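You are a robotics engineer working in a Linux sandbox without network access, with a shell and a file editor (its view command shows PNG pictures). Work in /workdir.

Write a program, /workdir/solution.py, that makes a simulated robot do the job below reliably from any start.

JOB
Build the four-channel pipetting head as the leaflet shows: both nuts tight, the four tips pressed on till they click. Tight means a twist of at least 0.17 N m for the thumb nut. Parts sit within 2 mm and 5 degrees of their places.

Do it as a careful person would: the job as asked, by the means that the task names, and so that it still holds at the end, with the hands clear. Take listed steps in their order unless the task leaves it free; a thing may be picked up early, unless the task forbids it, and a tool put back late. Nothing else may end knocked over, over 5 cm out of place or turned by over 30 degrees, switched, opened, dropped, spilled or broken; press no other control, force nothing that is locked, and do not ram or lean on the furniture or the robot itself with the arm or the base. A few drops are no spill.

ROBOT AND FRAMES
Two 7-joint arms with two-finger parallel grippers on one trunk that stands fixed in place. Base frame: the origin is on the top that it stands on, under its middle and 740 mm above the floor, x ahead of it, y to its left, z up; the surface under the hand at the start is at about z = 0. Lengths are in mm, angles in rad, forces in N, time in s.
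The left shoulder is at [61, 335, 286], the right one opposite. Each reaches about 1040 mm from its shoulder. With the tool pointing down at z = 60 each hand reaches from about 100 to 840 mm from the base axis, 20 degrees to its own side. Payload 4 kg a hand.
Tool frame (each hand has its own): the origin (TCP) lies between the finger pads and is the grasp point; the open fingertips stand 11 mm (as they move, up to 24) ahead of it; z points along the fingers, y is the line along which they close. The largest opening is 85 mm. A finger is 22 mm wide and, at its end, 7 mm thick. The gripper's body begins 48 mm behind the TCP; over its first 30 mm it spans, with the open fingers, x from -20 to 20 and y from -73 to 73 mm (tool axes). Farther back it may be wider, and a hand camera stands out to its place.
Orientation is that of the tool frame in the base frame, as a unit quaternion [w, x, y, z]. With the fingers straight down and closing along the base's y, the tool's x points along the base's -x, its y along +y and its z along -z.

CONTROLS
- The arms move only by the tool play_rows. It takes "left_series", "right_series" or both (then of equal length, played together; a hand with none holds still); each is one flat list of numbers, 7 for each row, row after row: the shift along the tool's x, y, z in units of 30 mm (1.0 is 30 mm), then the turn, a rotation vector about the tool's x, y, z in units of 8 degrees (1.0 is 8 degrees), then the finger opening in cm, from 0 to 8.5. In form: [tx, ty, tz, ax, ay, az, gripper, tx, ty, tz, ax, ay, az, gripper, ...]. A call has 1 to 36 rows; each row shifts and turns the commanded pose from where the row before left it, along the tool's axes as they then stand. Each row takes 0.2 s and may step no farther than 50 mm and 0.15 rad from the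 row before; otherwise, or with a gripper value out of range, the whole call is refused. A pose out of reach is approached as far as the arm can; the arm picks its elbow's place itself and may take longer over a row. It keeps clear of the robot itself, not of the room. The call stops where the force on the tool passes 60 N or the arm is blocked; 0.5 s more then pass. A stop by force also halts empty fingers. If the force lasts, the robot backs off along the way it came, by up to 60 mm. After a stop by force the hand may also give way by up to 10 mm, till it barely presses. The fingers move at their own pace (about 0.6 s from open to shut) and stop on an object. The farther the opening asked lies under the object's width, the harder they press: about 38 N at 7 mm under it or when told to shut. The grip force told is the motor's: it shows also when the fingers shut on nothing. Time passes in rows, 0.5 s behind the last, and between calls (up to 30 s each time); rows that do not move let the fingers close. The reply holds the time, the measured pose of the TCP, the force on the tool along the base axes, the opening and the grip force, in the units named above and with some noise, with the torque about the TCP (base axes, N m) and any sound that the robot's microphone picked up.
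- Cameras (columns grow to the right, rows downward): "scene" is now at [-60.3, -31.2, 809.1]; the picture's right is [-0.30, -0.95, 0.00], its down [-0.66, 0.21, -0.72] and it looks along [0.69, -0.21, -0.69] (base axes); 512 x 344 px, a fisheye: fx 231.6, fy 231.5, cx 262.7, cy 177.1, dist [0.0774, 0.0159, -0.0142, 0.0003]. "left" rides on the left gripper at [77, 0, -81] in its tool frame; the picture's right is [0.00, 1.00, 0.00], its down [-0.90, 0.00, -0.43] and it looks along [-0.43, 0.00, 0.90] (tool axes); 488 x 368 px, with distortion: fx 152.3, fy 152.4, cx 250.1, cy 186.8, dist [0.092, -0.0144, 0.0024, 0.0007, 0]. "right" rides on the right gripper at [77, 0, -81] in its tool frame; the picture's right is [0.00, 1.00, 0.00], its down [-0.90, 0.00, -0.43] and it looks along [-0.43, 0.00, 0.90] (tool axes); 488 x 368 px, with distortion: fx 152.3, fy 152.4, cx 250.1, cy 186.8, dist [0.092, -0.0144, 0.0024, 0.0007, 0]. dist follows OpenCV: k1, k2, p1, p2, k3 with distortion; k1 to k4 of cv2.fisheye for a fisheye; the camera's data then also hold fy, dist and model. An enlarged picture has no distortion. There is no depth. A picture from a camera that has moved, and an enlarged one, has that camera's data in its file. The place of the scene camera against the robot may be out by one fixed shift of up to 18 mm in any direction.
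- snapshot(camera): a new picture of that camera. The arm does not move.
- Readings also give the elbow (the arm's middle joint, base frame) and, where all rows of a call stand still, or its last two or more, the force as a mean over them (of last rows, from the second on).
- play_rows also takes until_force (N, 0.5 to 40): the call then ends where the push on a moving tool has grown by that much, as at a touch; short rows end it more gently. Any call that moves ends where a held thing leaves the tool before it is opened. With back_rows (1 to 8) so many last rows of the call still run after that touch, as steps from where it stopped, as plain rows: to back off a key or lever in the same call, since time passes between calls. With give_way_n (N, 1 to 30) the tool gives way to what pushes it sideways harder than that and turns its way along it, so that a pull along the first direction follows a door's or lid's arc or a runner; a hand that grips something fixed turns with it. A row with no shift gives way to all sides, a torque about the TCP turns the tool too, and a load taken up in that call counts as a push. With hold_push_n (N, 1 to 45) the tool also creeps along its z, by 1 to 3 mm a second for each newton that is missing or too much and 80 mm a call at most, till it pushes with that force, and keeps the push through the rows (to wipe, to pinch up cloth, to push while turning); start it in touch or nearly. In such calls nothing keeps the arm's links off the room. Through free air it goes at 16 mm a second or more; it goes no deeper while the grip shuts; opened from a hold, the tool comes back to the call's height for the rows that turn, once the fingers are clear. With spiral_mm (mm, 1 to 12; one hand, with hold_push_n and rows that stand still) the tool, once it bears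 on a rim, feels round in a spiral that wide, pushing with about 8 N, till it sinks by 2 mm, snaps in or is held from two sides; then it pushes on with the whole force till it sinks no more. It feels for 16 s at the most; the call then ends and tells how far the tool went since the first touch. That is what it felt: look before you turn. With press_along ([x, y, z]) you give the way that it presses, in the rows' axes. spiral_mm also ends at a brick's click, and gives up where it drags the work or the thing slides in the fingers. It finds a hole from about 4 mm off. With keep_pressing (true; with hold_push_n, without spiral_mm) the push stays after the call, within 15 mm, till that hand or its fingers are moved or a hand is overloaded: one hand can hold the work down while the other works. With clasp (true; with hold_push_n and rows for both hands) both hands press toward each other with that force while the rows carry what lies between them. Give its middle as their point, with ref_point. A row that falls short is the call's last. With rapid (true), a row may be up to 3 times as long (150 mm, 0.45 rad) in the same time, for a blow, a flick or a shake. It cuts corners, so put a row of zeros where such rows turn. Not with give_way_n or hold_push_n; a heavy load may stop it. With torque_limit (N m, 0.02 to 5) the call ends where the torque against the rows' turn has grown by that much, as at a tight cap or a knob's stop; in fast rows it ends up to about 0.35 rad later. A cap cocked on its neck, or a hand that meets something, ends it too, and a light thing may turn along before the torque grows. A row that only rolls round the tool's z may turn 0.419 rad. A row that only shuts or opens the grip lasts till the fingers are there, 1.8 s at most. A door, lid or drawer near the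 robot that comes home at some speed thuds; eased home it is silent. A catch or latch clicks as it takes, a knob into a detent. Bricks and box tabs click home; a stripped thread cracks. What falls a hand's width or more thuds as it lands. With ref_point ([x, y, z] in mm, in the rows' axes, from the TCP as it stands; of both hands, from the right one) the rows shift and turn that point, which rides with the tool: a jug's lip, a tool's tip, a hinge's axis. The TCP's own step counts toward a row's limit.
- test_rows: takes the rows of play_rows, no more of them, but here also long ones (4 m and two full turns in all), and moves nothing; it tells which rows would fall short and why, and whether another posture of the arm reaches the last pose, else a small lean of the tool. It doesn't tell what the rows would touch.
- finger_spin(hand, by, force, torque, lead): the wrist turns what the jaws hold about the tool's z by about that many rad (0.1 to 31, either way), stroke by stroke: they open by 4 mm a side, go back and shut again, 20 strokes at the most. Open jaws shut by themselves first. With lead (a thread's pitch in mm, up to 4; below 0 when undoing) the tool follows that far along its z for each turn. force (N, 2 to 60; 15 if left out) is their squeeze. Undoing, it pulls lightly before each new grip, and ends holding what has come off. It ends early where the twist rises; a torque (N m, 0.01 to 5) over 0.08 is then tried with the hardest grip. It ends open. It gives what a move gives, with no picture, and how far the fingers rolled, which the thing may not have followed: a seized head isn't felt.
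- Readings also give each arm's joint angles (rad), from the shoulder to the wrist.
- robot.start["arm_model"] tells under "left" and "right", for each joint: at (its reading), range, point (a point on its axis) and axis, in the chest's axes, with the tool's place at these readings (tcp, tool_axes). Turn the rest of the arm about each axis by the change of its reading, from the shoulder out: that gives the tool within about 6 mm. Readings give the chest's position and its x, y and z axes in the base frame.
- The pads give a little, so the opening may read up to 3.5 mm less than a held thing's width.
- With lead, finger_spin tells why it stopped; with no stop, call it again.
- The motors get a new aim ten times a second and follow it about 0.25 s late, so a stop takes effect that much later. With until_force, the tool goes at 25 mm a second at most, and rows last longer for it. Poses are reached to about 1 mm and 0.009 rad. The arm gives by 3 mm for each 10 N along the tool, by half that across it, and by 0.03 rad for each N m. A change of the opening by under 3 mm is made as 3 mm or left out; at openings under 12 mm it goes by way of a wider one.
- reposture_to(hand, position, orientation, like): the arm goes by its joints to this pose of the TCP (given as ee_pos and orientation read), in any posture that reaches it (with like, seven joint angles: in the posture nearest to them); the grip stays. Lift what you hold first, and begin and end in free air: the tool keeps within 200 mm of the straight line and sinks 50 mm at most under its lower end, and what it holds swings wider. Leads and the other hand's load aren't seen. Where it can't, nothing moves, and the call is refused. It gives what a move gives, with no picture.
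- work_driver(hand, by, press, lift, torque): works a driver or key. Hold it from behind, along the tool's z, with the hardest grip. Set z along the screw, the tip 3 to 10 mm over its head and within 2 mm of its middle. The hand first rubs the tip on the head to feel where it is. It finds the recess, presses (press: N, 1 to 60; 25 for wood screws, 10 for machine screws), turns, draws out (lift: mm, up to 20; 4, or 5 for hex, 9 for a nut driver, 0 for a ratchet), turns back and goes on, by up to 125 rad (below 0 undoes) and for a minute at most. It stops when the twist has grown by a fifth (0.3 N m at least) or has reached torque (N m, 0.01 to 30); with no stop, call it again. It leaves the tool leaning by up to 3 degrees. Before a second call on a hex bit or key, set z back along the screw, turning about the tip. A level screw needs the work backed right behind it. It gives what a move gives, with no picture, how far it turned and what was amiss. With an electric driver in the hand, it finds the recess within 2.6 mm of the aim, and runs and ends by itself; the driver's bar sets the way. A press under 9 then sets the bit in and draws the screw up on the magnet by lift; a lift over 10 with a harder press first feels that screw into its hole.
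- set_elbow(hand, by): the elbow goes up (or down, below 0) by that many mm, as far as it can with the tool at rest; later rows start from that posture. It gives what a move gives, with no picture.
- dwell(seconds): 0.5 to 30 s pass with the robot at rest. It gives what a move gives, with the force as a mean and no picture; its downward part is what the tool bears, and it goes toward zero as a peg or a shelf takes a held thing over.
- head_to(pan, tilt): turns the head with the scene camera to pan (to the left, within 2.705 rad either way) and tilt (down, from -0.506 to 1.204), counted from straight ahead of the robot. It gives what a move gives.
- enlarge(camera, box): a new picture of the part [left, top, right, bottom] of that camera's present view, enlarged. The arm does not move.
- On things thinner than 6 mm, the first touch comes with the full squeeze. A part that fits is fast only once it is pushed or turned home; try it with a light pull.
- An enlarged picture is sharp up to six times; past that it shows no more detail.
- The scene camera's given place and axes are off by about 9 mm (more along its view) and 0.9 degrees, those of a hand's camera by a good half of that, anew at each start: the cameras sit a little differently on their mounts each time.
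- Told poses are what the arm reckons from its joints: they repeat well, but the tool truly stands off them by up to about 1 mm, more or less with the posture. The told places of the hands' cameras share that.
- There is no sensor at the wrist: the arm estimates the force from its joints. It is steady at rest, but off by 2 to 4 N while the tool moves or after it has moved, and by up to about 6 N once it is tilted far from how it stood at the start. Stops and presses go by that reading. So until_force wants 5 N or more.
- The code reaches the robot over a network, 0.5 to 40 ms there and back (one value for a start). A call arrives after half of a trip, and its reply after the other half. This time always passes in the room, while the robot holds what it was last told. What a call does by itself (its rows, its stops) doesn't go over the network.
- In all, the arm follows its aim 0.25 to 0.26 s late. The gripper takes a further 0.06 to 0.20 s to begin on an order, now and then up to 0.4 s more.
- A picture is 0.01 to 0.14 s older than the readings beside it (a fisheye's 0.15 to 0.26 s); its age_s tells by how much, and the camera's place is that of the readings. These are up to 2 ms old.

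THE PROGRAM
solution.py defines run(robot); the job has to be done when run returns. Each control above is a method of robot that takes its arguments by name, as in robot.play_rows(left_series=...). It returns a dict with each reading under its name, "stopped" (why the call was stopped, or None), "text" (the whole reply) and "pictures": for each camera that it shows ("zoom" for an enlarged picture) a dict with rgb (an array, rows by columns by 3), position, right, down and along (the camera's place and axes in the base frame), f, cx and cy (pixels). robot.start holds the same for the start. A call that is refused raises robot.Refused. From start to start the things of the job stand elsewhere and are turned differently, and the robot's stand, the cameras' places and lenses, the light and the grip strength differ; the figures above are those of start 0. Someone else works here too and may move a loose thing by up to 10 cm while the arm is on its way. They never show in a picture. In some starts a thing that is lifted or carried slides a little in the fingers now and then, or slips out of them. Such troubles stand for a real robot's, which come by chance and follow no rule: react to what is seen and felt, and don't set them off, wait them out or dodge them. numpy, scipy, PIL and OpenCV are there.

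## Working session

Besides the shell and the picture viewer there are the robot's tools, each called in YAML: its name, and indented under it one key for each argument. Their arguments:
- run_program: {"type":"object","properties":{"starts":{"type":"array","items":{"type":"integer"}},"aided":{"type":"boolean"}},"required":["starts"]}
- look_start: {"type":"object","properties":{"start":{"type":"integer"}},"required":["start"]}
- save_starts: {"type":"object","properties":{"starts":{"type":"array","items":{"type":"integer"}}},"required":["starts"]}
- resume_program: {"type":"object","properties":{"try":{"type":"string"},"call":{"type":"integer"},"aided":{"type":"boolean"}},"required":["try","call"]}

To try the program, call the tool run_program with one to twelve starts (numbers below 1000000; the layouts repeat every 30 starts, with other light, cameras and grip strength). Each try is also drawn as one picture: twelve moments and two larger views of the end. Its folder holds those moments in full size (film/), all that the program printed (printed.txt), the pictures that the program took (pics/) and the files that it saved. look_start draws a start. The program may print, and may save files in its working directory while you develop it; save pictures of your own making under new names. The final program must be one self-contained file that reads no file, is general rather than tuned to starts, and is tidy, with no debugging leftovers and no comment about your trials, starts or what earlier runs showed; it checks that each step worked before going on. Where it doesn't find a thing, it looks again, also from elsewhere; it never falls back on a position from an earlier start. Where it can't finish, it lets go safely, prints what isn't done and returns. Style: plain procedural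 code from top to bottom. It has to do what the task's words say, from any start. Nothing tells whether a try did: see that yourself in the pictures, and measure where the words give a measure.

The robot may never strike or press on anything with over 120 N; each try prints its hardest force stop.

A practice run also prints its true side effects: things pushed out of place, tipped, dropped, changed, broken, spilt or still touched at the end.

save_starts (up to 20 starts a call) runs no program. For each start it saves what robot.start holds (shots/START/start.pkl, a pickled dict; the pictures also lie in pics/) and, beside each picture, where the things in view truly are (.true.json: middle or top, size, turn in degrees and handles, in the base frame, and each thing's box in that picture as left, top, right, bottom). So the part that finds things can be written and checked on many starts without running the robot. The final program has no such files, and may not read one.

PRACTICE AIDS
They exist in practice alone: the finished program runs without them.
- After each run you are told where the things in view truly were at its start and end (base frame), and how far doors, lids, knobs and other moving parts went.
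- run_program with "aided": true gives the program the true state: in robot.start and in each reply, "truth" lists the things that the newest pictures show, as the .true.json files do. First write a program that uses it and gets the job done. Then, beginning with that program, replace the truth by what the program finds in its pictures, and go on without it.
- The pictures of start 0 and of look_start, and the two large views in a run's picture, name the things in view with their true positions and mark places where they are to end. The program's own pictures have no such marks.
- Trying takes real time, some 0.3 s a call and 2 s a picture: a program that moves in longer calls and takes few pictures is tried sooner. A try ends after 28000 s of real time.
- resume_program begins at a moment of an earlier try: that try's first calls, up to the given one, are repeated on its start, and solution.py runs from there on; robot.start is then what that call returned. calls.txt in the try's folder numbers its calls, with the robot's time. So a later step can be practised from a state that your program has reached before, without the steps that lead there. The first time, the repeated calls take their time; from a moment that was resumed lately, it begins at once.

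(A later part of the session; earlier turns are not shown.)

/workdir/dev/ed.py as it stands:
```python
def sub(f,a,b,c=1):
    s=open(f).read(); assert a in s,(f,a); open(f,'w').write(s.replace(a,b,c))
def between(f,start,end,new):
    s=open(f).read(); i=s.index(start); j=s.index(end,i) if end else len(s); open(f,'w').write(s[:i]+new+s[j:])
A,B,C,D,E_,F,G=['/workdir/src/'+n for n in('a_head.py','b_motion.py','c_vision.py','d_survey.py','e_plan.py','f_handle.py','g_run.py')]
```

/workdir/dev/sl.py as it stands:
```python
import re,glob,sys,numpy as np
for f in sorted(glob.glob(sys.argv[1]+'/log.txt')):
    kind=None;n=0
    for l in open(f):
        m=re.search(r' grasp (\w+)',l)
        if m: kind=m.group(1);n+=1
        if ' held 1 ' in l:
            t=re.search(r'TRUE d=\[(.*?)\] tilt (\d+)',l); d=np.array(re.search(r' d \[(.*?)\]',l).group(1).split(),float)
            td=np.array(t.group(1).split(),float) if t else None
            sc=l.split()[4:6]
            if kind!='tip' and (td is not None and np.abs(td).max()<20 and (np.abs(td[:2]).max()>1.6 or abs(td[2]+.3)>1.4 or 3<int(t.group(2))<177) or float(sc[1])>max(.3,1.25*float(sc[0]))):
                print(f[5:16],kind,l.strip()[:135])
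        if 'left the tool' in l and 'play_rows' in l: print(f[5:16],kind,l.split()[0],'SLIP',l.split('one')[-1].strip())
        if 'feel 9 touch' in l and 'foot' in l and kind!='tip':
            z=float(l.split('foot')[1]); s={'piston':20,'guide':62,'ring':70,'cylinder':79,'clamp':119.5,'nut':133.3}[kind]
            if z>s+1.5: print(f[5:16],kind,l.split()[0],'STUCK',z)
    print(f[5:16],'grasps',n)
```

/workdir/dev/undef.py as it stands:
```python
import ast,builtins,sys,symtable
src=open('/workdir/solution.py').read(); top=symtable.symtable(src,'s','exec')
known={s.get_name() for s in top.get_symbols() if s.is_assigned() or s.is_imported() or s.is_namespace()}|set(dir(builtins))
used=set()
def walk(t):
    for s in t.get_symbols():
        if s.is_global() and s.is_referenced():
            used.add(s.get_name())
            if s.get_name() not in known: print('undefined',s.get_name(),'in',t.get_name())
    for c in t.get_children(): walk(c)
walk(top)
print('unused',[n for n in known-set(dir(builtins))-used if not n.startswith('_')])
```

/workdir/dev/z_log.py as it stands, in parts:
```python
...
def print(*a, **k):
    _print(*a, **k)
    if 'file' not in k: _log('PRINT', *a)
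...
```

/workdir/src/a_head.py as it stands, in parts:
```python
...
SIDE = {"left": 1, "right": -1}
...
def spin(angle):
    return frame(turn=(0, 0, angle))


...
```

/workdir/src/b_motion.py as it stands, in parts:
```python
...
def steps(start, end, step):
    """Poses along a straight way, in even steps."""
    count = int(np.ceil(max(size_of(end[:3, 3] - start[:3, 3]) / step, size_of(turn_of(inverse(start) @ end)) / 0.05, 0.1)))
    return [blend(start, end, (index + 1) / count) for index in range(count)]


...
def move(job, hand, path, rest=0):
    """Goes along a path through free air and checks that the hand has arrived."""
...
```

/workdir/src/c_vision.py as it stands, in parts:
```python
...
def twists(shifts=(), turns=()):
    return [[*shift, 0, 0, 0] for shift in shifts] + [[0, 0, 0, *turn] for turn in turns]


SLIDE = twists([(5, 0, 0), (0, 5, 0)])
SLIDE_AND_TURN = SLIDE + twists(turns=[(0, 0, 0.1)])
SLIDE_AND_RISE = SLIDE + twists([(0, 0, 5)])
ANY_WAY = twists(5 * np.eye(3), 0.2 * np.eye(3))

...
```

run_program:
  starts: [30,37,39,41,42,43,44,45,46,47,48,49]
  aided: true

```text
start 30: the program crashed; ended at 870 s after 472 calls; force stops 0; side effects: none; picture: runs/027_start30/film.png
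truly, at the start (base frame, mm): piston middle [291.0, 253.0, 46.0], turned 83.0 degrees; seal ring middle [282.0, 45.0, 8.0], turned -56.0 degrees; cylinder middle [255.0, -422.0, 32.0], turned -51.0 degrees; piston middle [286.0, 211.0, 46.0], turned 83.0 degrees; seal ring middle [447.0, -59.0, 5.0], turned 108.0 degrees; cylinder middle [418.0, -157.0, 32.0], turned -79.0 degrees; piston middle [281.0, 169.0, 46.0], turned 83.0 degrees; seal ring middle [161.0, 266.0, 5.0], turned 165.0 degrees; cylinder middle [228.0, -55.0, 32.0], turned -164.0 degrees; piston middle [276.0, 128.0, 46.0], turned 83.0 degrees; seal ring middle [484.0, 47.0, 5.0], turned -108.0 degrees; cylinder middle [456.0, -173.0, 32.0], turned -114.0 degrees; guide plate middle [469.0, 223.0, 18.0], turned -128.0 degrees; clamp plate middle [516.0, 186.0, 18.0], turned -128.0 degrees; pipette tip middle [341.0, -235.0, 54.0], turned 95.0 degrees; pipette tip middle [345.0, -277.0, 54.0], turned 95.0 degrees
truly, at the end (base frame, mm): piston middle [330.0, -58.0, 62.0], turned 79.0 degrees; seal ring middle [330.0, -85.0, 75.0], turned -159.0 degrees; cylinder middle [330.0, -59.0, 111.0], turned -123.0 degrees; piston middle [330.0, -4.0, 62.0], turned 90.0 degrees; seal ring middle [330.0, -32.0, 75.0], turned 108.0 degrees; cylinder middle [330.0, -32.0, 111.0], turned -135.0 degrees; piston middle [330.0, -31.0, 62.0], turned 90.0 degrees; seal ring middle [330.0, -59.0, 75.0], turned -118.0 degrees; cylinder middle [330.0, -5.0, 111.0], turned 163.0 degrees; piston middle [330.0, -85.0, 62.0], turned 79.0 degrees; seal ring middle [330.0, -5.0, 75.0], turned -108.0 degrees; cylinder middle [330.0, -85.0, 111.0], turned 55.0 degrees; guide plate middle [330.0, -45.0, 66.0], turned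 90.0 degrees; clamp plate middle [330.0, -45.0, 124.0], turned 90.0 degrees; pipette tip middle [341.0, -235.0, 54.0], turned 95.0 degrees; pipette tip middle [345.0, -277.0, 54.0], turned 95.0 degrees
Traceback (most recent call last):
  File "solution.py", line 1615, in run
    tighten(job, job.things[-1], place)
    ~~~~~~~^^^^^^^^^^^^^^^^^^^^^^^^^^^^
  File "solution.py", line 1686, in <lambda>
    globals()[name] = lambda *a, **k: f(old, *a, **k)
                                      ~^^^^^^^^^^^^^^
  File "solution.py", line 1744, in _
    try: old(job, nut, place)
         ~~~^^^^^^^^^^^^^^^^^
  File "solution.py", line 1387, in tighten
    move(job, hand, steps(job.aim[hand], job.aim[hand] @ spin(-SIDE[hand] * job.reading[hand + "_joint angles"][6])), 3)
                    ~~~~~^^^^^^^^^^^^^^^^^^^^^^^^^^^^^^^^^^^^^^^^^^^^^^^^^^^^^^^^^^^^^^^^^^^^^^^^^^^^^^^^^^^^^^^^^^^
TypeError: steps() missing 1 required positional argument: 'step'

start 37: the program crashed; ended at 812 s after 447 calls; force stops 0; side effects: none; picture: runs/027_start37/film.png
truly, at the start (base frame, mm): piston middle [172.0, 86.0, 46.0], turned 78.0 degrees; seal ring middle [97.0, 207.0, 5.0], turned -160.0 degrees; cylinder middle [331.0, -212.0, 32.0], turned 43.0 degrees; piston middle [163.0, 45.0, 46.0], turned 78.0 degrees; seal ring middle [376.0, -38.0, 5.0], turned 83.0 degrees; cylinder middle [373.0, -212.0, 32.0], turned -128.0 degrees; piston middle [154.0, 4.0, 46.0], turned 78.0 degrees; seal ring middle [120.0, -234.0, 5.0], turned -142.0 degrees; cylinder middle [282.0, -104.0, 32.0], turned 147.0 degrees; piston middle [145.0, -37.0, 46.0], turned 78.0 degrees; seal ring middle [322.0, -143.0, 5.0], turned 130.0 degrees; cylinder middle [375.0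, -328.0, 32.0], turned -80.0 degrees; guide plate middle [304.0, 87.0, 18.0], turned -55.0 degrees; clamp plate middle [354.0, 121.0, 18.0], turned -55.0 degrees; pipette tip middle [272.0, -356.0, 54.0], turned 77.0 degrees; pipette tip middle [262.0, -396.0, 54.0], turned 77.0 degrees
truly, at the end (base frame, mm): cylinder middle [231.0, -158.0, 111.0], turned 43.0 degrees; seal ring middle [230.0, -132.0, 75.0], turned 118.0 degrees; cylinder middle [230.0, -132.0, 111.0], turned -60.0 degrees; seal ring middle [230.0, -186.0, 75.0], turned -130.0 degrees; cylinder middle [230.0, -105.0, 111.0], turned 46.0 degrees; seal ring middle [230.0, -105.0, 75.0], turned 107.0 degrees; cylinder middle [230.0, -186.0, 111.0], turned 32.0 degrees; guide plate middle [230.0, -145.0, 66.0], turned -90.0 degrees; clamp plate middle [230.0, -145.0, 124.0], turned -90.0 degrees; pipette tip middle [272.0, -356.0, 54.0], turned 77.0 degrees; pipette tip middle [262.0, -396.0, 54.0], turned 77.0 degrees; pipette tip middle [252.0, -437.0, 54.0], turned 77.0 degrees; pipette tip middle [242.0, -478.0, 54.0], turned 77.0 degrees; thumb nut middle [230.0, -67.0, 134.0], turned 55.0 degrees; thumb nut middle [332.0, -319.0, 7.0], turned 78.0 degrees; piston holder middle [134.0, 30.0, 9.0], turned -102.0 degrees
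Trying again: the left hand has no free way to [ 120. -235.   70.].
Traceback (most recent call last):
  File "solution.py", line 1615, in run
    tighten(job, job.things[-1], place)
    ~~~~~~~^^^^^^^^^^^^^^^^^^^^^^^^^^^^
  File "solution.py", line 1686, in <lambda>
    globals()[name] = lambda *a, **k: f(old, *a, **k)
                                      ~^^^^^^^^^^^^^^
  File "solution.py", line 1744, in _
    try: old(job, nut, place)
         ~~~^^^^^^^^^^^^^^^^^
  File "solution.py", line 1387, in tighten
    move(job, hand, steps(job.aim[hand], job.aim[hand] @ spin(-SIDE[hand] * job.reading[hand + "_joint angles"][6])), 3)
                    ~~~~~^^^^^^^^^^^^^^^^^^^^^^^^^^^^^^^^^^^^^^^^^^^^^^^^^^^^^^^^^^^^^^^^^^^^^^^^^^^^^^^^^^^^^^^^^^^
TypeError: steps() missing 1 required positional argument: 'step'

start 39: the program crashed; ended at 857 s after 442 calls; force stops 0; side effects: none; picture: runs/027_start39/film.png
truly, at the start (base frame, mm): piston middle [221.0, 163.0, 46.0], turned 93.0 degrees; seal ring middle [379.0, -71.0, 5.0], turned -163.0 degrees; cylinder middle [382.0, -354.0, 32.0], turned -24.0 degrees; piston middle [224.0, 121.0, 46.0], turned 93.0 degrees; cylinder middle [411.0, -166.0, 32.0], turned 120.0 degrees; piston middle [226.0, 79.0, 46.0], turned 93.0 degrees; seal ring middle [197.0, -48.0, 5.0], turned 14.0 degrees; cylinder middle [345.0, -162.0, 32.0], turned 2.0 degrees; piston middle [228.0, 37.0, 46.0], turned 93.0 degrees; seal ring middle [360.0, -112.0, 5.0], turned -154.0 degrees; cylinder middle [205.0, -273.0, 32.0], turned 166.0 degrees; guide plate middle [459.0, 73.0, 18.0], turned -89.0 degrees; clamp plate middle [519.0, 74.0, 18.0], turned -89.0 degrees; pipette tip middle [289.0, -326.0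, 54.0], turned 98.0 degrees; pipette tip middle [294.0, -368.0, 54.0], turned 98.0 degrees; pipette tip middle [300.0, -410.0, 54.0], turned 98.0 degrees
truly, at the end (base frame, mm): piston middle [280.0, -185.0, 62.0], turned -169.0 degrees; seal ring middle [280.0, -104.0, 75.0], turned -163.0 degrees; cylinder middle [280.0, -159.0, 111.0], turned 77.0 degrees; piston middle [280.0, -159.0, 62.0], turned 90.0 degrees; seal ring middle [280.0, -185.0, 75.0], turned 175.0 degrees; cylinder middle [281.0, -131.0, 111.0], turned 120.0 degrees; piston middle [280.0, -131.0, 62.0], turned 78.0 degrees; seal ring middle [281.0, -132.0, 75.0], turned -98.0 degrees; cylinder middle [280.0, -104.0, 111.0], turned -89.0 degrees; piston middle [280.0, -104.0, 62.0], turned 90.0 degrees; seal ring middle [280.0, -159.0, 75.0], turned 85.0 degrees; cylinder middle [280.0, -185.0, 111.0], turned 155.0 degrees; guide plate middle [280.0, -145.0, 66.0], turned -90.0 degrees; clamp plate middle [280.0, -145.0, 124.0], turned -90.0 degrees; pipette tip middle [289.0, -326.0, 54.0], turned 98.0 degrees; pipette tip middle [294.0, -368.0, 54.0], turned 98.0 degrees
Traceback (most recent call last):
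  File "solution.py", line 1615, in run
    tighten(job, job.things[-1], place)
    ~~~~~~~^^^^^^^^^^^^^^^^^^^^^^^^^^^^
  File "solution.py", line 1686, in <lambda>
    globals()[name] = lambda *a, **k: f(old, *a, **k)
                                      ~^^^^^^^^^^^^^^
  File "solution.py", line 1744, in _
    try: old(job, nut, place)
         ~~~^^^^^^^^^^^^^^^^^
  File "solution.py", line 1387, in tighten
    move(job, hand, steps(job.aim[hand], job.aim[hand] @ spin(-SIDE[hand] * job.reading[hand + "_joint angles"][6])), 3)
                    ~~~~~^^^^^^^^^^^^^^^^^^^^^^^^^^^^^^^^^^^^^^^^^^^^^^^^^^^^^^^^^^^^^^^^^^^^^^^^^^^^^^^^^^^^^^^^^^^
TypeError: steps() missing 1 required positional argument: 'step'

start 41: the program crashed; ended at 832 s after 440 calls; force stops 0; side effects: none; picture: runs/027_start41/film.png
truly, at the start (base frame, mm): piston middle [274.0, 310.0, 46.0], turned 91.0 degrees; seal ring middle [382.0, -19.0, 5.0], turned -88.0 degrees; cylinder middle [454.0, -98.0, 32.0], turned 29.0 degrees; piston middle [274.0, 268.0, 46.0], turned 91.0 degrees; cylinder middle [461.0, 38.0, 32.0], turned 147.0 degrees; piston middle [275.0, 226.0, 46.0], turned 91.0 degrees; seal ring middle [400.0, 62.0, 5.0], turned -168.0 degrees; cylinder middle [218.0, -195.0, 44.0], turned -57.0 degrees; piston middle [275.0, 184.0, 46.0], turned 91.0 degrees; seal ring middle [387.0, -82.0, 5.0], turned 13.0 degrees; cylinder middle [424.0, -55.0, 32.0], turned 165.0 degrees; guide plate middle [370.0, 206.0, 18.0], turned -79.0 degrees; clamp plate middle [429.0, 217.0, 18.0], turned -79.0 degrees; pipette tip middle [259.0, -202.0, 54.0], turned 102.0 degrees; pipette tip middle [267.0, -244.0, 54.0], turned 102.0 degrees; pipette tip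 middle [276.0, -285.0, 54.0], turned 102.0 degrees
truly, at the end (base frame, mm): piston middle [280.0, -9.0, 62.0], turned 90.0 degrees; seal ring middle [280.0, -8.0, 75.0], turned -98.0 degrees; cylinder middle [280.0, -9.0, 111.0], turned 29.0 degrees; piston middle [280.0, 46.0, 62.0], turned 90.0 degrees; seal ring middle [280.0, -35.0, 75.0], turned 75.0 degrees; cylinder middle [280.0, -36.0, 111.0], turned 146.0 degrees; piston middle [280.0, 19.0, 62.0], turned 102.0 degrees; seal ring middle [280.0, 19.0, 75.0], turned -178.0 degrees; cylinder middle [280.0, 18.0, 111.0], turned -136.0 degrees; piston middle [280.0, -36.0, 62.0], turned 90.0 degrees; seal ring middle [280.0, 46.0, 75.0], turned 46.0 degrees; cylinder middle [280.0, 45.0, 111.0], turned -70.0 degrees; guide plate middle [280.0, 5.0, 66.0], turned -90.0 degrees; clamp plate middle [280.0, 5.0, 124.0], turned -90.0 degrees; pipette tip middle [259.0, -202.0, 54.0], turned 102.0 degrees; pipette tip middle [267.0, -244.0, 54.0], turned 102.0 degrees
Traceback (most recent call last):
  File "solution.py", line 1615, in run
    tighten(job, job.things[-1], place)
    ~~~~~~~^^^^^^^^^^^^^^^^^^^^^^^^^^^^
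  File "solution.py", line 1686, in <lambda>
    globals()[name] = lambda *a, **k: f(old, *a, **k)
                                      ~^^^^^^^^^^^^^^
  File "solution.py", line 1744, in _
    try: old(job, nut, place)
         ~~~^^^^^^^^^^^^^^^^^
  File "solution.py", line 1387, in tighten
    move(job, hand, steps(job.aim[hand], job.aim[hand] @ spin(-SIDE[hand] * job.reading[hand + "_joint angles"][6])), 3)
                    ~~~~~^^^^^^^^^^^^^^^^^^^^^^^^^^^^^^^^^^^^^^^^^^^^^^^^^^^^^^^^^^^^^^^^^^^^^^^^^^^^^^^^^^^^^^^^^^^
TypeError: steps() missing 1 required positional argument: 'step'

start 42: the program crashed; ended at 930 s after 511 calls; force stops 0; side effects: none; picture: runs/027_start42/film.png
truly, at the start (base frame, mm): piston middle [354.0, 210.0, 46.0], turned 79.0 degrees; seal ring middle [472.0, -17.0, 5.0], turned -115.0 degrees; cylinder middle [418.0, -113.0, 8.0], turned 91.0 degrees; piston middle [346.0, 169.0, 46.0], turned 79.0 degrees; seal ring middle [160.0, -40.0, 5.0], turned 151.0 degrees; cylinder middle [249.0, -6.0, 8.0], turned 92.0 degrees; piston middle [338.0, 128.0, 46.0], turned 79.0 degrees; seal ring middle [132.0, 55.0, 5.0], turned 45.0 degrees; cylinder middle [497.0, -152.0, 32.0], turned 23.0 degrees; piston middle [331.0, 86.0, 46.0], turned 79.0 degrees; seal ring middle [212.0, -86.0, 5.0], turned -103.0 degrees; cylinder middle [211.0, -409.0, 32.0], turned -132.0 degrees; guide plate middle [454.0, 184.0, 18.0], turned -98.0 degrees; clamp plate middle [514.0, 176.0, 18.0], turned -98.0 degrees; pipette tip middle [227.0, -212.0, 54.0], turned 112.0 degrees; pipette tip middle [242.0, -252.0, 54.0], turned 112.0 degrees
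truly, at the end (base frame, mm): piston middle [330.0, -108.0, 62.0], turned 78.0 degrees; seal ring middle [330.0, -54.0, 75.0], turned -114.0 degrees; cylinder middle [330.0, -135.0, 111.0], turned 98.0 degrees; piston middle [330.0, -81.0, 62.0], turned 101.0 degrees; seal ring middle [330.0, -108.0, 75.0], turned 139.0 degrees; cylinder middle [330.0, -108.0, 111.0], turned -148.0 degrees; piston middle [330.0, -55.0, 62.0], turned 78.0 degrees; seal ring middle [330.0, -135.0, 75.0], turned 148.0 degrees; cylinder middle [330.0, -54.0, 111.0], turned 23.0 degrees; piston middle [330.0, -135.0, 62.0], turned 79.0 degrees; seal ring middle [330.0, -81.0, 75.0], turned -102.0 degrees; cylinder middle [330.0, -81.0, 111.0], turned -143.0 degrees; guide plate middle [330.0, -95.0, 66.0], turned -90.0 degrees; clamp plate middle [330.0, -95.0, 124.0], turned -90.0 degrees; pipette tip middle [227.0, -212.0, 54.0], turned 112.0 degrees; pipette tip middle [242.0, -252.0, 54.0], turned 112.0 degrees
Traceback (most recent call last):
  File "solution.py", line 1615, in run
    tighten(job, job.things[-1], place)
    ~~~~~~~^^^^^^^^^^^^^^^^^^^^^^^^^^^^
  File "solution.py", line 1686, in <lambda>
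    globals()[name] = lambda *a, **k: f(old, *a, **k)
                                      ~^^^^^^^^^^^^^^
  File "solution.py", line 1744, in _
    try: old(job, nut, place)
         ~~~^^^^^^^^^^^^^^^^^
  File "solution.py", line 1387, in tighten
    move(job, hand, steps(job.aim[hand], job.aim[hand] @ spin(-SIDE[hand] * job.reading[hand + "_joint angles"][6])), 3)
                    ~~~~~^^^^^^^^^^^^^^^^^^^^^^^^^^^^^^^^^^^^^^^^^^^^^^^^^^^^^^^^^^^^^^^^^^^^^^^^^^^^^^^^^^^^^^^^^^^
TypeError: steps() missing 1 required positional argument: 'step'

start 43: the program ran to its end; ended at 803 s after 580 calls; force stops 0; side effects: none; picture: runs/027_start43/film.png
truly, at the start (base frame, mm): piston middle [353.0, 254.0, 46.0], turned 94.0 degrees; seal ring middle [357.0, 38.0, 13.0], turned 30.0 degrees; cylinder middle [493.0, -126.0, 32.0], turned -130.0 degrees; piston middle [356.0, 212.0, 46.0], turned 94.0 degrees; seal ring middle [457.0, -57.0, 5.0], turned -50.0 degrees; cylinder middle [392.0, -326.0, 32.0], turned 158.0 degrees; piston middle [359.0, 170.0, 46.0], turned 94.0 degrees; cylinder middle [416.0, -145.0, 32.0], turned -157.0 degrees; piston middle [362.0, 128.0, 46.0], turned 94.0 degrees; seal ring middle [197.0, -154.0, 5.0], turned -97.0 degrees; cylinder middle [372.0, -418.0, 32.0], turned -131.0 degrees; guide plate middle [482.0, 207.0, 18.0], turned -89.0 degrees; clamp plate middle [542.0, 208.0, 18.0], turned -89.0 degrees; pipette tip middle [330.0, -210.0, 54.0], turned 95.0 degrees; pipette tip middle [333.0, -252.0, 54.0], turned 95.0 degrees; pipette tip middle [336.0, -294.0, 54.0], turned 95.0 degrees
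truly, at the end (base frame, mm): piston middle [330.0, -32.0, 62.0], turned 1.0 degrees; seal ring middle [357.0, 38.0, 13.0], turned 30.0 degrees; cylinder middle [493.0, -126.0, 32.0], turned -130.0 degrees; piston middle [330.0, -85.0, 62.0], turned 82.0 degrees; seal ring middle [330.0, -4.0, 75.0], turned -50.0 degrees; cylinder middle [392.0, -326.0, 32.0], turned 158.0 degrees; piston middle [330.0, -4.0, 62.0], turned 101.0 degrees; cylinder middle [416.0, -145.0, 32.0], turned -157.0 degrees; piston middle [330.0, -59.0, 62.0], turned 90.0 degrees; seal ring middle [330.0, -31.0, 75.0], turned -96.0 degrees; cylinder middle [372.0, -418.0, 32.0], turned -131.0 degrees; guide plate middle [330.0, -45.0, 66.0], turned -90.0 degrees; clamp plate middle [542.0, 208.0, 18.0], turned -89.0 degrees; pipette tip middle [330.0, -210.0, 54.0], turned 95.0 degrees; pipette tip middle [333.0, -252.0, 54.0], turned 95.0 degrees; pipette tip middle [336.0, -294.0, 54.0], turned 95.0 degrees
Trying again: the left hand did not get to [357. 213. 111.] (stopped in row 6 (left hand): the held thing left the tool; the commanded pose is now the measured one).
Trying again: the seal ring is not where it was.
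Stopped: a seal ring could not be fitted. Not done: seal ring, cylinder, cylinder, cylinder, cylinder, clamp plate, thumb nut, thumb nut, tip, tip, tip, tip

start 44: the program did not end by itself; ended at 116 s after 81 calls; force stops 0; side effects: none; picture: runs/027_start44/film.png
truly, at the start (base frame, mm): piston middle [240.0, 261.0, 46.0], turned 118.0 degrees; seal ring middle [210.0, -51.0, 5.0], turned 10.0 degrees; cylinder middle [361.0, 8.0, 32.0], turned 154.0 degrees; piston middle [260.0, 224.0, 46.0], turned 118.0 degrees; seal ring middle [228.0, 62.0, 5.0], turned 38.0 degrees; cylinder middle [399.0, -244.0, 32.0], turned 94.0 degrees; piston middle [280.0, 187.0, 46.0], turned 118.0 degrees; seal ring middle [440.0, -175.0, 5.0], turned 137.0 degrees; cylinder middle [351.0, -251.0, 32.0], turned 22.0 degrees; piston middle [300.0, 150.0, 46.0], turned 118.0 degrees; seal ring middle [224.0, 143.0, 17.0], turned -12.0 degrees; cylinder middle [175.0, -203.0, 32.0], turned -64.0 degrees; guide plate middle [429.0, 136.0, 18.0], turned -80.0 degrees; clamp plate middle [488.0, 146.0, 18.0], turned -80.0 degrees; pipette tip middle [259.0, -320.0, 54.0], turned 80.0 degrees; pipette tip middle [252.0, -361.0, 54.0], turned 80.0 degrees
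truly, at the end (base frame, mm): piston middle [240.0, 261.0, 46.0], turned 118.0 degrees; seal ring middle [210.0, -51.0, 5.0], turned 10.0 degrees; cylinder middle [361.0, 8.0, 32.0], turned 154.0 degrees; piston middle [260.0, 224.0, 46.0], turned 118.0 degrees; seal ring middle [228.0, 62.0, 5.0], turned 38.0 degrees; cylinder middle [399.0, -244.0, 32.0], turned 94.0 degrees; piston middle [280.0, 187.0, 46.0], turned 118.0 degrees; seal ring middle [440.0, -175.0, 5.0], turned 137.0 degrees; cylinder middle [351.0, -251.0, 32.0], turned 22.0 degrees; piston middle [300.0, 150.0, 46.0], turned 118.0 degrees; seal ring middle [224.0, 143.0, 17.0], turned -12.0 degrees; cylinder middle [175.0, -203.0, 32.0], turned -64.0 degrees; guide plate middle [429.0, 136.0, 18.0], turned -80.0 degrees; clamp plate middle [488.0, 146.0, 18.0], turned -80.0 degrees; pipette tip middle [259.0, -320.0, 54.0], turned 80.0 degrees; pipette tip middle [252.0, -361.0, 54.0], turned 80.0 degrees

start 45: the program crashed; ended at 952 s after 518 calls; force stops 0; side effects: none; picture: runs/027_start45/film.png
truly, at the start (base frame, mm): piston middle [345.0, 258.0, 46.0], turned 90.0 degrees; seal ring middle [190.0, 166.0, 5.0], turned -71.0 degrees; cylinder middle [513.0, -21.0, 32.0], turned 172.0 degrees; piston middle [345.0, 216.0, 46.0], turned 90.0 degrees; seal ring middle [209.0, 247.0, 5.0], turned -62.0 degrees; cylinder middle [512.0, -290.0, 8.0], turned -2.0 degrees; piston middle [345.0, 174.0, 46.0], turned 90.0 degrees; seal ring middle [405.0, 361.0, 5.0], turned 147.0 degrees; cylinder middle [243.0, -57.0, 32.0], turned -77.0 degrees; piston middle [345.0, 132.0, 46.0], turned 90.0 degrees; seal ring middle [316.0, 323.0, 5.0], turned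 -101.0 degrees; cylinder middle [192.0, -204.0, 32.0], turned 139.0 degrees; guide plate middle [453.0, 233.0, 18.0], turned -100.0 degrees; clamp plate middle [512.0, 223.0, 18.0], turned -100.0 degrees; pipette tip middle [474.0, -248.0, 54.0], turned 64.0 degrees; pipette tip middle [456.0, -286.0, 54.0], turned 64.0 degrees
truly, at the end (base frame, mm): piston middle [330.0, -59.0, 62.0], turned 11.0 degrees; seal ring middle [330.0, -86.0, 75.0], turned -70.0 degrees; cylinder middle [330.0, -4.0, 111.0], turned -143.0 degrees; piston middle [330.0, -4.0, 62.0], turned 91.0 degrees; seal ring middle [330.0, -31.0, 75.0], turned -5.0 degrees; cylinder middle [330.0, -85.0, 111.0], turned -178.0 degrees; piston middle [330.0, -31.0, 62.0], turned 101.0 degrees; seal ring middle [330.0, -5.0, 75.0], turned 147.0 degrees; cylinder middle [330.0, -58.0, 111.0], turned -55.0 degrees; piston middle [330.0, -86.0, 62.0], turned 89.0 degrees; seal ring middle [330.0, -58.0, 75.0], turned -90.0 degrees; cylinder middle [330.0, -32.0, 111.0], turned 140.0 degrees; guide plate middle [330.0, -45.0, 66.0], turned -90.0 degrees; clamp plate middle [330.0, -45.0, 124.0], turned -90.0 degrees; pipette tip middle [474.0, -248.0, 54.0], turned 64.0 degrees; pipette tip middle [456.0, -286.0, 54.0], turned 64.0 degrees
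Trying again: the cylinder is not where it was.
Traceback (most recent call last):
  File "solution.py", line 1615, in run
    tighten(job, job.things[-1], place)
    ~~~~~~~^^^^^^^^^^^^^^^^^^^^^^^^^^^^
  File "solution.py", line 1686, in <lambda>
    globals()[name] = lambda *a, **k: f(old, *a, **k)
                                      ~^^^^^^^^^^^^^^
  File "solution.py", line 1744, in _
    try: old(job, nut, place)
         ~~~^^^^^^^^^^^^^^^^^
  File "solution.py", line 1387, in tighten
    move(job, hand, steps(job.aim[hand], job.aim[hand] @ spin(-SIDE[hand] * job.reading[hand + "_joint angles"][6])), 3)
                    ~~~~~^^^^^^^^^^^^^^^^^^^^^^^^^^^^^^^^^^^^^^^^^^^^^^^^^^^^^^^^^^^^^^^^^^^^^^^^^^^^^^^^^^^^^^^^^^^
TypeError: steps() missing 1 required positional argument: 'step'

start 46: the program did not end by itself; ended at 122 s after 82 calls; force stops 0; side effects: none; picture: runs/027_start46/film.png
truly, at the start (base frame, mm): piston middle [295.0, 258.0, 46.0], turned 90.0 degrees; seal ring middle [334.0, 270.0, 8.0], turned -84.0 degrees; cylinder middle [204.0, -434.0, 32.0], turned -175.0 degrees; piston middle [295.0, 216.0, 46.0], turned 90.0 degrees; cylinder middle [137.0, -277.0, 32.0], turned -26.0 degrees; piston middle [295.0, 174.0, 46.0], turned 90.0 degrees; cylinder middle [352.0, -19.0, 32.0], turned 141.0 degrees; piston middle [295.0, 132.0, 46.0], turned 90.0 degrees; seal ring middle [348.0, -132.0, 5.0], turned 2.0 degrees; cylinder middle [141.0, -222.0, 32.0], turned 169.0 degrees; guide plate middle [384.0, 240.0, 18.0], turned -92.0 degrees; clamp plate middle [444.0, 238.0, 18.0], turned -92.0 degrees; pipette tip middle [322.0, -228.0, 54.0], turned 73.0 degrees; pipette tip middle [310.0, -268.0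, 54.0], turned 73.0 degrees; pipette tip middle [298.0, -308.0, 54.0], turned 73.0 degrees; pipette tip middle [286.0, -348.0, 54.0], turned 73.0 degrees
truly, at the end (base frame, mm): piston middle [295.0, 258.0, 46.0], turned 90.0 degrees; seal ring middle [334.0, 270.0, 8.0], turned -84.0 degrees; cylinder middle [204.0, -434.0, 32.0], turned -175.0 degrees; piston middle [295.0, 216.0, 46.0], turned 90.0 degrees; cylinder middle [137.0, -277.0, 32.0], turned -26.0 degrees; piston middle [295.0, 174.0, 46.0], turned 90.0 degrees; cylinder middle [352.0, -19.0, 32.0], turned 141.0 degrees; piston middle [295.0, 132.0, 46.0], turned 90.0 degrees; cylinder middle [141.0, -222.0, 32.0], turned 169.0 degrees; guide plate middle [384.0, 240.0, 18.0], turned -92.0 degrees; clamp plate middle [444.0, 238.0, 18.0], turned -92.0 degrees; pipette tip middle [286.0, -348.0, 54.0], turned 73.0 degrees; thumb nut middle [164.0, 50.0, 7.0], turned 121.0 degrees

start 47: the program crashed; ended at 1025 s after 562 calls; force stops 0; side effects: none; picture: runs/027_start47/film.png
truly, at the start (base frame, mm): cylinder middle [216.0, -141.0, 32.0], turned 84.0 degrees; seal ring middle [336.0, -55.0, 5.0], turned -100.0 degrees; cylinder middle [634.0, -352.0, 32.0], turned 153.0 degrees; cylinder middle [600.0, -231.0, 32.0], turned 121.0 degrees; piston middle [212.0, 17.0, 46.0], turned 140.0 degrees; seal ring middle [307.0, 6.0, 5.0], turned 97.0 degrees; cylinder middle [294.0, -405.0, 8.0], turned 146.0 degrees; guide plate middle [269.0, 138.0, 18.0], turned -55.0 degrees; clamp plate middle [318.0, 173.0, 18.0], turned -55.0 degrees; pipette tip middle [330.0, -292.0, 54.0], turned 146.0 degrees; pipette tip middle [365.0, -315.0, 54.0], turned 146.0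 degrees; pipette tip middle [400.0, -338.0, 54.0], turned 146.0 degrees; pipette tip middle [435.0, -362.0, 54.0], turned 146.0 degrees; thumb nut middle [173.0, -233.0, 7.0], turned -113.0 degrees; leaflet middle [621.0, -8.0, 133.0], turned -45.0 degrees; peg board middle [369.0, -347.0, 12.0], turned -34.0 degrees
truly, at the end (base frame, mm): seal ring middle [307.0, -124.0, 75.0], turned -43.0 degrees; cylinder middle [346.0, -162.0, 111.0], turned 108.0 degrees; cylinder middle [307.0, -123.0, 111.0], turned 144.0 degrees; seal ring middle [345.0, -162.0, 75.0], turned 97.0 degrees; guide plate middle [336.0, -152.0, 66.0], turned -45.0 degrees; clamp plate middle [336.0, -152.0, 124.0], turned -45.0 degrees; pipette tip middle [330.0, -292.0, 54.0], turned 146.0 degrees; pipette tip middle [365.0, -315.0, 54.0], turned 146.0 degrees; pipette tip middle [400.0, -338.0, 54.0], turned 146.0 degrees; pipette tip middle [435.0, -362.0, 54.0], turned 146.0 degrees; thumb nut middle [112.0, -135.0, 7.0], turned 26.0 degrees; thumb nut middle [281.0, -97.0, 134.0], turned -138.0 degrees; piston holder middle [147.0, 38.0, 9.0], turned -40.0 degrees; plate rest middle [294.0, 155.0, 7.0], turned -55.0 degrees; peg board middle [369.0, -347.0, 12.0], turned -34.0 degrees; leaflet middle [621.0, -8.0, 133.0], turned -45.0 degrees
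Trying again: the seal ring cannot be put there as it is held.
Traceback (most recent call last):
  File "solution.py", line 1615, in run
    tighten(job, job.things[-1], place)
    ~~~~~~~^^^^^^^^^^^^^^^^^^^^^^^^^^^^
  File "solution.py", line 1686, in <lambda>
    globals()[name] = lambda *a, **k: f(old, *a, **k)
                                      ~^^^^^^^^^^^^^^
  File "solution.py", line 1744, in _
    try: old(job, nut, place)
         ~~~^^^^^^^^^^^^^^^^^
  File "solution.py", line 1387, in tighten
    move(job, hand, steps(job.aim[hand], job.aim[hand] @ spin(-SIDE[hand] * job.reading[hand + "_joint angles"][6])), 3)
                    ~~~~~^^^^^^^^^^^^^^^^^^^^^^^^^^^^^^^^^^^^^^^^^^^^^^^^^^^^^^^^^^^^^^^^^^^^^^^^^^^^^^^^^^^^^^^^^^^
TypeError: steps() missing 1 required positional argument: 'step'

start 48: the program crashed; ended at 806 s after 447 calls; force stops 0; side effects: none; picture: runs/027_start48/film.png
truly, at the start (base frame, mm): piston middle [267.0, 259.0, 46.0], turned 102.0 degrees; seal ring middle [437.0, 43.0, 5.0], turned 93.0 degrees; cylinder middle [477.0, -169.0, 32.0], turned 114.0 degrees; piston middle [276.0, 218.0, 46.0], turned 102.0 degrees; seal ring middle [448.0, 12.0, 5.0], turned 89.0 degrees; cylinder middle [430.0, -54.0, 32.0], turned -127.0 degrees; piston middle [285.0, 176.0, 46.0], turned 102.0 degrees; seal ring middle [191.0, -26.0, 5.0], turned -128.0 degrees; cylinder middle [263.0, -7.0, 32.0], turned -152.0 degrees; piston middle [294.0, 135.0, 46.0], turned 102.0 degrees; seal ring middle [278.0, 349.0, 5.0], turned 65.0 degrees; cylinder middle [256.0, -173.0, 32.0], turned 157.0 degrees; guide plate middle [452.0, 207.0, 18.0], turned -88.0 degrees; clamp plate middle [511.0, 209.0, 18.0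], turned -88.0 degrees; pipette tip middle [433.0, -264.0, 54.0], turned 82.0 degrees; pipette tip middle [427.0, -305.0, 54.0], turned 82.0 degrees
truly, at the end (base frame, mm): piston middle [330.0, -31.0, 62.0], turned 101.0 degrees; seal ring middle [330.0, -31.0, 75.0], turned -42.0 degrees; cylinder middle [330.0, -58.0, 111.0], turned 160.0 degrees; piston middle [330.0, -4.0, 62.0], turned 102.0 degrees; seal ring middle [330.0, -85.0, 75.0], turned 141.0 degrees; cylinder middle [330.0, -31.0, 111.0], turned -128.0 degrees; piston middle [330.0, -59.0, 62.0], turned 101.0 degrees; seal ring middle [330.0, -59.0, 75.0], turned -128.0 degrees; cylinder middle [330.0, -4.0, 111.0], turned -85.0 degrees; piston middle [330.0, -85.0, 62.0], turned 102.0 degrees; seal ring middle [330.0, -4.0, 75.0], turned -35.0 degrees; cylinder middle [330.0, -86.0, 111.0], turned 77.0 degrees; guide plate middle [330.0, -45.0, 66.0], turned -90.0 degrees; clamp plate middle [330.0, -45.0, 124.0], turned -90.0 degrees; pipette tip middle [433.0, -264.0, 54.0], turned 82.0 degrees; pipette tip middle [427.0, -305.0, 54.0], turned 82.0 degrees
Trying again: the seal ring is not where it was.
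Traceback (most recent call last):
  File "solution.py", line 1615, in run
    tighten(job, job.things[-1], place)
    ~~~~~~~^^^^^^^^^^^^^^^^^^^^^^^^^^^^
  File "solution.py", line 1686, in <lambda>
    globals()[name] = lambda *a, **k: f(old, *a, **k)
                                      ~^^^^^^^^^^^^^^
  File "solution.py", line 1744, in _
    try: old(job, nut, place)
         ~~~^^^^^^^^^^^^^^^^^
  File "solution.py", line 1387, in tighten
    move(job, hand, steps(job.aim[hand], job.aim[hand] @ spin(-SIDE[hand] * job.reading[hand + "_joint angles"][6])), 3)
                    ~~~~~^^^^^^^^^^^^^^^^^^^^^^^^^^^^^^^^^^^^^^^^^^^^^^^^^^^^^^^^^^^^^^^^^^^^^^^^^^^^^^^^^^^^^^^^^^^
TypeError: steps() missing 1 required positional argument: 'step'

start 49: the program crashed; ended at 871 s after 459 calls; force stops 0; side effects: none; picture: runs/027_start49/film.png
truly, at the start (base frame, mm): piston middle [260.0, 327.0, 46.0], turned 99.0 degrees; seal ring middle [377.0, 33.0, 5.0], turned -144.0 degrees; cylinder middle [181.0, -264.0, 32.0], turned -103.0 degrees; piston middle [267.0, 286.0, 46.0], turned 99.0 degrees; seal ring middle [329.0, 267.0, 5.0], turned 83.0 degrees; cylinder middle [309.0, 29.0, 40.0], turned -43.0 degrees; piston middle [273.0, 244.0, 46.0], turned 99.0 degrees; seal ring middle [221.0, 65.0, 5.0], turned -37.0 degrees; cylinder middle [403.0, -10.0, 32.0], turned -9.0 degrees; piston middle [280.0, 203.0, 46.0], turned 99.0 degrees; seal ring middle [525.0, 208.0, 5.0], turned 80.0 degrees; cylinder middle [423.0, -210.0, 32.0], turned 146.0 degrees; guide plate middle [380.0, 245.0, 18.0], turned -90.0 degrees; clamp plate middle [440.0, 245.0, 18.0], turned -90.0 degrees; pipette tip middle [321.0, -223.0, 54.0], turned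 77.0 degrees; pipette tip middle [312.0, -264.0, 54.0], turned 77.0 degrees
truly, at the end (base frame, mm): piston middle [280.0, 19.0, 62.0], turned 101.0 degrees; seal ring middle [280.0, 19.0, 75.0], turned -166.0 degrees; cylinder middle [280.0, -8.0, 111.0], turned 167.0 degrees; piston middle [280.0, 45.0, 62.0], turned 101.0 degrees; seal ring middle [280.0, 45.0, 75.0], turned 140.0 degrees; cylinder middle [281.0, -36.0, 111.0], turned -133.0 degrees; piston middle [280.0, -8.0, 62.0], turned 101.0 degrees; seal ring middle [280.0, -8.0, 75.0], turned -104.0 degrees; cylinder middle [280.0, 45.0, 111.0], turned 3.0 degrees; piston middle [280.0, -35.0, 62.0], turned 101.0 degrees; seal ring middle [280.0, -35.0, 75.0], turned -135.0 degrees; cylinder middle [280.0, 19.0, 111.0], turned -169.0 degrees; guide plate middle [280.0, 5.0, 66.0], turned -90.0 degrees; clamp plate middle [280.0, 5.0, 124.0], turned -90.0 degrees; thumb nut middle [76.0, -171.0, 7.0], turned -159.0 degrees; thumb nut middle [280.0, 83.0, 134.0], turned 84.0 degrees
Trying again: the fingers did not get round the seal ring.
Traceback (most recent call last):
  File "solution.py", line 1615, in run
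    tighten(job, job.things[-1], place)
    ~~~~~~~^^^^^^^^^^^^^^^^^^^^^^^^^^^^
  File "solution.py", line 1686, in <lambda>
    globals()[name] = lambda *a, **k: f(old, *a, **k)
                                      ~^^^^^^^^^^^^^^
  File "solution.py", line 1744, in _
    try: old(job, nut, place)
         ~~~^^^^^^^^^^^^^^^^^
  File "solution.py", line 1387, in tighten
    move(job, hand, steps(job.aim[hand], job.aim[hand] @ spin(-SIDE[hand] * job.reading[hand + "_joint angles"][6])), 3)
                    ~~~~~^^^^^^^^^^^^^^^^^^^^^^^^^^^^^^^^^^^^^^^^^^^^^^^^^^^^^^^^^^^^^^^^^^^^^^^^^^^^^^^^^^^^^^^^^^^
TypeError: steps() missing 1 required positional argument: 'step'
```

```bash
cd /workdir; cat >> dev/undef.py <<'E'
import inspect
ns={}; exec(compile(src.split('# ======== dev')[0],'s','exec'),ns)
for node in ast.walk(ast.parse(src.split('# ======== dev')[0])):
    if isinstance(node,ast.Call) and isinstance(node.func,ast.Name) and inspect.isfunction(getattr(ns.get(node.func.id),'__wrapped__',ns.get(node.func.id))):
        if any(isinstance(a,ast.Starred) for a in node.args): continue
        try: inspect.signature(ns[node.func.id]).bind(*node.args,**{k.arg:0 for k in node.keywords if k.arg})
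        except TypeError as e: print('line',node.lineno,node.func.id,e)
E
python3 dev/undef.py; python3 - <<'E'
exec(open('dev/ed.py').read())
sub(F,'''        move(job, hand, steps(job.aim[hand], job.aim[hand] @ spin(-SIDE[hand] * job.reading[hand + "_joint angles"][6])), 3)
''','''        roll = -SIDE[hand] * job.reading[hand + "_joint angles"][6]
        move(job, hand, [job.aim[hand] @ spin(share * roll) for share in np.linspace(0, 1, 3 + int(abs(roll) / 0.11))], 3)
''')
sub(C,'SLIDE_AND_RISE = SLIDE + twists([(0, 0, 5)])\n','')
E
for n in 44 46; do tail -3 runs/027_start$n/log.txt | cut -c1-200; tail -3 runs/027_start$n/printed.txt; tail -2 runs/027_start$n/calls.txt; done; dmesg 2>/dev/null | tail -5; cat /sys/fs/cgroup/memory.events /sys/fs/cgroup/memory.max /sys/fs/cgroup/memory.peak 2>/dev/null; df -h /workdir | tail -1
```

```text
unused ['run', 'SLIDE_AND_RISE']
line 1387 steps missing a required argument: 'step'
  75.2 c45     reposture_to left 77.6 [ 0.73 -0.19  0.08  1.07  0.07  0.98 -0.04] [440.2, 70.8, 810.7]
 108.7 c63 calib right 0.80 [279.88 -94.75   0.  ] -1.5715 [-1.97 -3.13 10.57] [ 2.68 -2.59 -1.48] 002_calib.jpg
 113.7 c66     reposture_to right 116.0 [ 0.21 -0.18  0.01  1.06 -0.    0.99  0.  ] [510.5, -238.3, 810.4]
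80 116.3 s enlarge
81 116.3 s enlarge
  81.1 c46     reposture_to left 83.4 [-0.07 -0.19  0.02  1.07 -0.    0.98  0.  ] [518.4, 365.9, 810.2]
 115.0 c64 calib right 0.71 [279.67 -45.75   0.  ] -1.5682 [-0.24  2.61 -5.99] [-6.8  -1.42 -1.41] 002_calib.jpg
 119.6 c67     reposture_to right 121.8 [ 0.63 -0.19  0.09  1.06  0.07  0.99 -0.04] [466.7, -114.4, 810.6]
81 122.4 s enlarge
82 122.4 s enlarge
/dev/vda        252G  4.9G   77G   6% /
```

```bash
cd /workdir && python3 dev/sl.py 'runs/027*' | cut -c1-200 | head -60; grep -n "ring" runs/027_start43/log.txt | cut -c1-190 | sed -n 1,70p
```

```text
027_start30 guide 298.9 STUCK 117.6
027_start30 clamp 652.6 STUCK 125.2
027_start30 grasps 16
027_start37 grasps 15
027_start39 grasps 15
027_start41 grasps 15
027_start42 guide 297.7 STUCK 118.2
027_start42 cylinder 602.9 c405   held 1 0.39 0.37 d [-0.01  0.28 -0.76] dlean 0.000 open 16.1 TRUE d=[ 0.29 -0.66 -1.75] tilt 0 043_held.jpg
027_start42 grasps 17
027_start43 piston 223.1 SLIP 
027_start43 guide 334.1 c224   held 1 0.46 0.63 d [-0.04 -0.07  2.13] dlean 0.000 open 30.0 TRUE d=[0.5  0.24 2.5 ] tilt 0 024_held.jpg
027_start43 grasps 21
027_start44 grasps 0
027_start45 cylinder 603.1 c391   held 1 0.50 0.49 d [-0.06 -0.09 -0.21] dlean 0.000 open 15.7 TRUE d=[-0.44 -0.04  1.02] tilt 91 044_held.jpg
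027_start45 nut 736.0 STUCK 139.8
027_start45 nut 742.8 STUCK 140.7
027_start45 nut 746.8 STUCK 140.5
027_start45 nut 750.7 STUCK 141.1
027_start45 grasps 17
027_start46 grasps 0
027_start47 cylinder 723.1 c470   held 1 0.72 0.72 d [-0.39 -0.06  0.37] dlean 0.000 open 15.8 TRUE d=[-0.3   0.1   1.34] tilt 0 057_held.jpg
027_start47 cylinder 749.9 c492   held 1 0.22 0.38 d [-0.01 -0.01  2.62] dlean 0.000 open 15.8 TRUE d=[-0.98  1.01  0.55] tilt 0 060_held.jpg
027_start47 grasps 17
027_start48 piston 225.0 c145   held 1 0.14 0.46 d [-0.06  0.36 12.37] dlean 0.000 open 8.1 TRUE d=[-0.78  0.87 14.7 ] tilt 0 011_held.jpg
027_start48 ring 396.1 c273   held 1 0.32 0.19 d [-0.01  0.12  1.3 ] dlean 0.000 open 15.2 TRUE d=[ 0.41  0.13 -1.9 ] tilt 0 029_held.jpg
027_start48 grasps 15
027_start49 clamp 647.9 STUCK 122.0
027_start49 grasps 16
9: 120.0 c83 update scene gone [] missing ['ring'] 003_upd.jpg
10: 156.4 c86 update right gone [] missing ['ring'] 004_upd.jpg
12: 169.8 c93 update left gone [] missing ['ring'] 005_upd.jpg
13: 175.7 c96 update left gone [] missing ['ring'] 006_upd.jpg
14: 175.7 c96     new ring [357.88  37.85   8.  ] tilt 0.00 TRUE d=[ 0.88 -0.15 -0.5 ] tilt 0
15: 178.3 c99 update left gone [] missing ['ring'] 007_upd.jpg
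17: 184.4 c102     new ring [90.28 44.17  3.64] tilt 0.50 TRUE d=[ 3.82 -1.34  2.59] tilt 0
58: 356.0 c241 locate ring left 0.77 [457.9  -56.56   0.  ] tilt 0.00 moved [-1.32 -0.37  0.  ] TRUE d=[ 0.9   0.44 -0.5 ] tilt 0 027_loc.jpg
59: 356.0 c242 grasp ring left hold [ 0.   0.  25.5] lean -0.00 tilt 0.00 roll -0.80 strain 0.00
63: 377.3 c256 seat ring 0.37 [-0.08 -0.18  0.15] TRUE d=[ 0.77  0.81 -0.5 ] tilt 0 029_seat.jpg real 788
64: 382.7 c263 locate ring left 0.79 [ 196.91 -153.51    0.  ] tilt 0.00 moved [0.39 0.16 0.  ] TRUE d=[-0.09  0.49 -0.5 ] tilt 0 030_loc.jpg
65: 382.7 c264 grasp ring left hold [ 0.   0.  25.5] lean -0.00 tilt 0.00 roll -0.28 strain 0.00
69: 404.0 c278 seat ring 0.35 [-0.01 -0.23  0.23] TRUE d=[ 0.77  0.81 -0.5 ] tilt 0 032_seat.jpg real 834
70: 404.0 c278   plan ring [357.88  37.85   8.  ] None 5s
71: 404.0 c278   plan ring [90.28 44.17  3.64] ('left', np.float64(2.8), False) 2s
72: 417.6 c285 locate ring left 0.08 [105.23  39.8    3.6 ] tilt 0.49 moved [12.63 -4.85 -0.03] TRUE d=[-225.55   42.81  -67.44] tilt 0 033_loc.jpg
73: 417.6 c285 PRINT Trying again: the seal ring is not where it was.
75: 422.6 c288     new ring [176.29  32.73   0.  ] tilt 0.00 TRUE d=[ 1.29 -0.27 -0.5 ] tilt 0
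76: 422.6 c288   plan ring [357.88  37.85   8.  ] None 6s
78: 443.0 c298 locate ring right 0.78 [175.3   32.76   0.  ] tilt 0.00 moved [-0.99  0.03  0.  ] TRUE d=[ 0.3  -0.24 -0.5 ] tilt 0 035_loc.jpg
79: 443.0 c299 grasp ring right hold [ 0.   0.  25.5] lean -0.00 tilt 0.00 roll -0.87 strain 0.52
83: 465.7 c313 seat ring 0.37 [ 0.17 -0.84  0.2 ] TRUE d=[ 0.59  0.16 -0.5 ] tilt 0 037_seat.jpg real 939
84: 465.7 c313   plan ring [357.88  37.85   8.  ] None 5s
94: 494.2 c335   plan ring [357.88  37.85   8.  ] None 5s
104: 521.8 c357   plan ring [357.88  37.85   8.  ] None 5s
114: 549.4 c379   plan ring [357.88  37.85   8.  ] None 5s
124: 576.6 c401   plan ring [357.88  37.85   8.  ] None 7s
134: 604.5 c423   plan ring [357.88  37.85   8.  ] None 5s
144: 632.1 c445   plan ring [357.88  37.85   8.  ] None 6s
154: 659.9 c467   plan ring [357.88  37.85   8.  ] None 5s
164: 687.4 c489   plan ring [357.88  37.85   8.  ] None 5s
174: 714.6 c511   plan ring [357.88  37.85   8.  ] None 5s
184: 741.8 c533   plan ring [357.88  37.85   8.  ] None 5s
194: 768.5 c555   plan ring [357.88  37.85   8.  ] None 5s
204: 796.0 c577 PRINT Stopped: a seal ring could not be fitted. Not done: seal ring, cylinder, cylinder, cylinder, cylinder, clamp plate, thumb nut, thumb nut, tip, tip, tip, tip
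```

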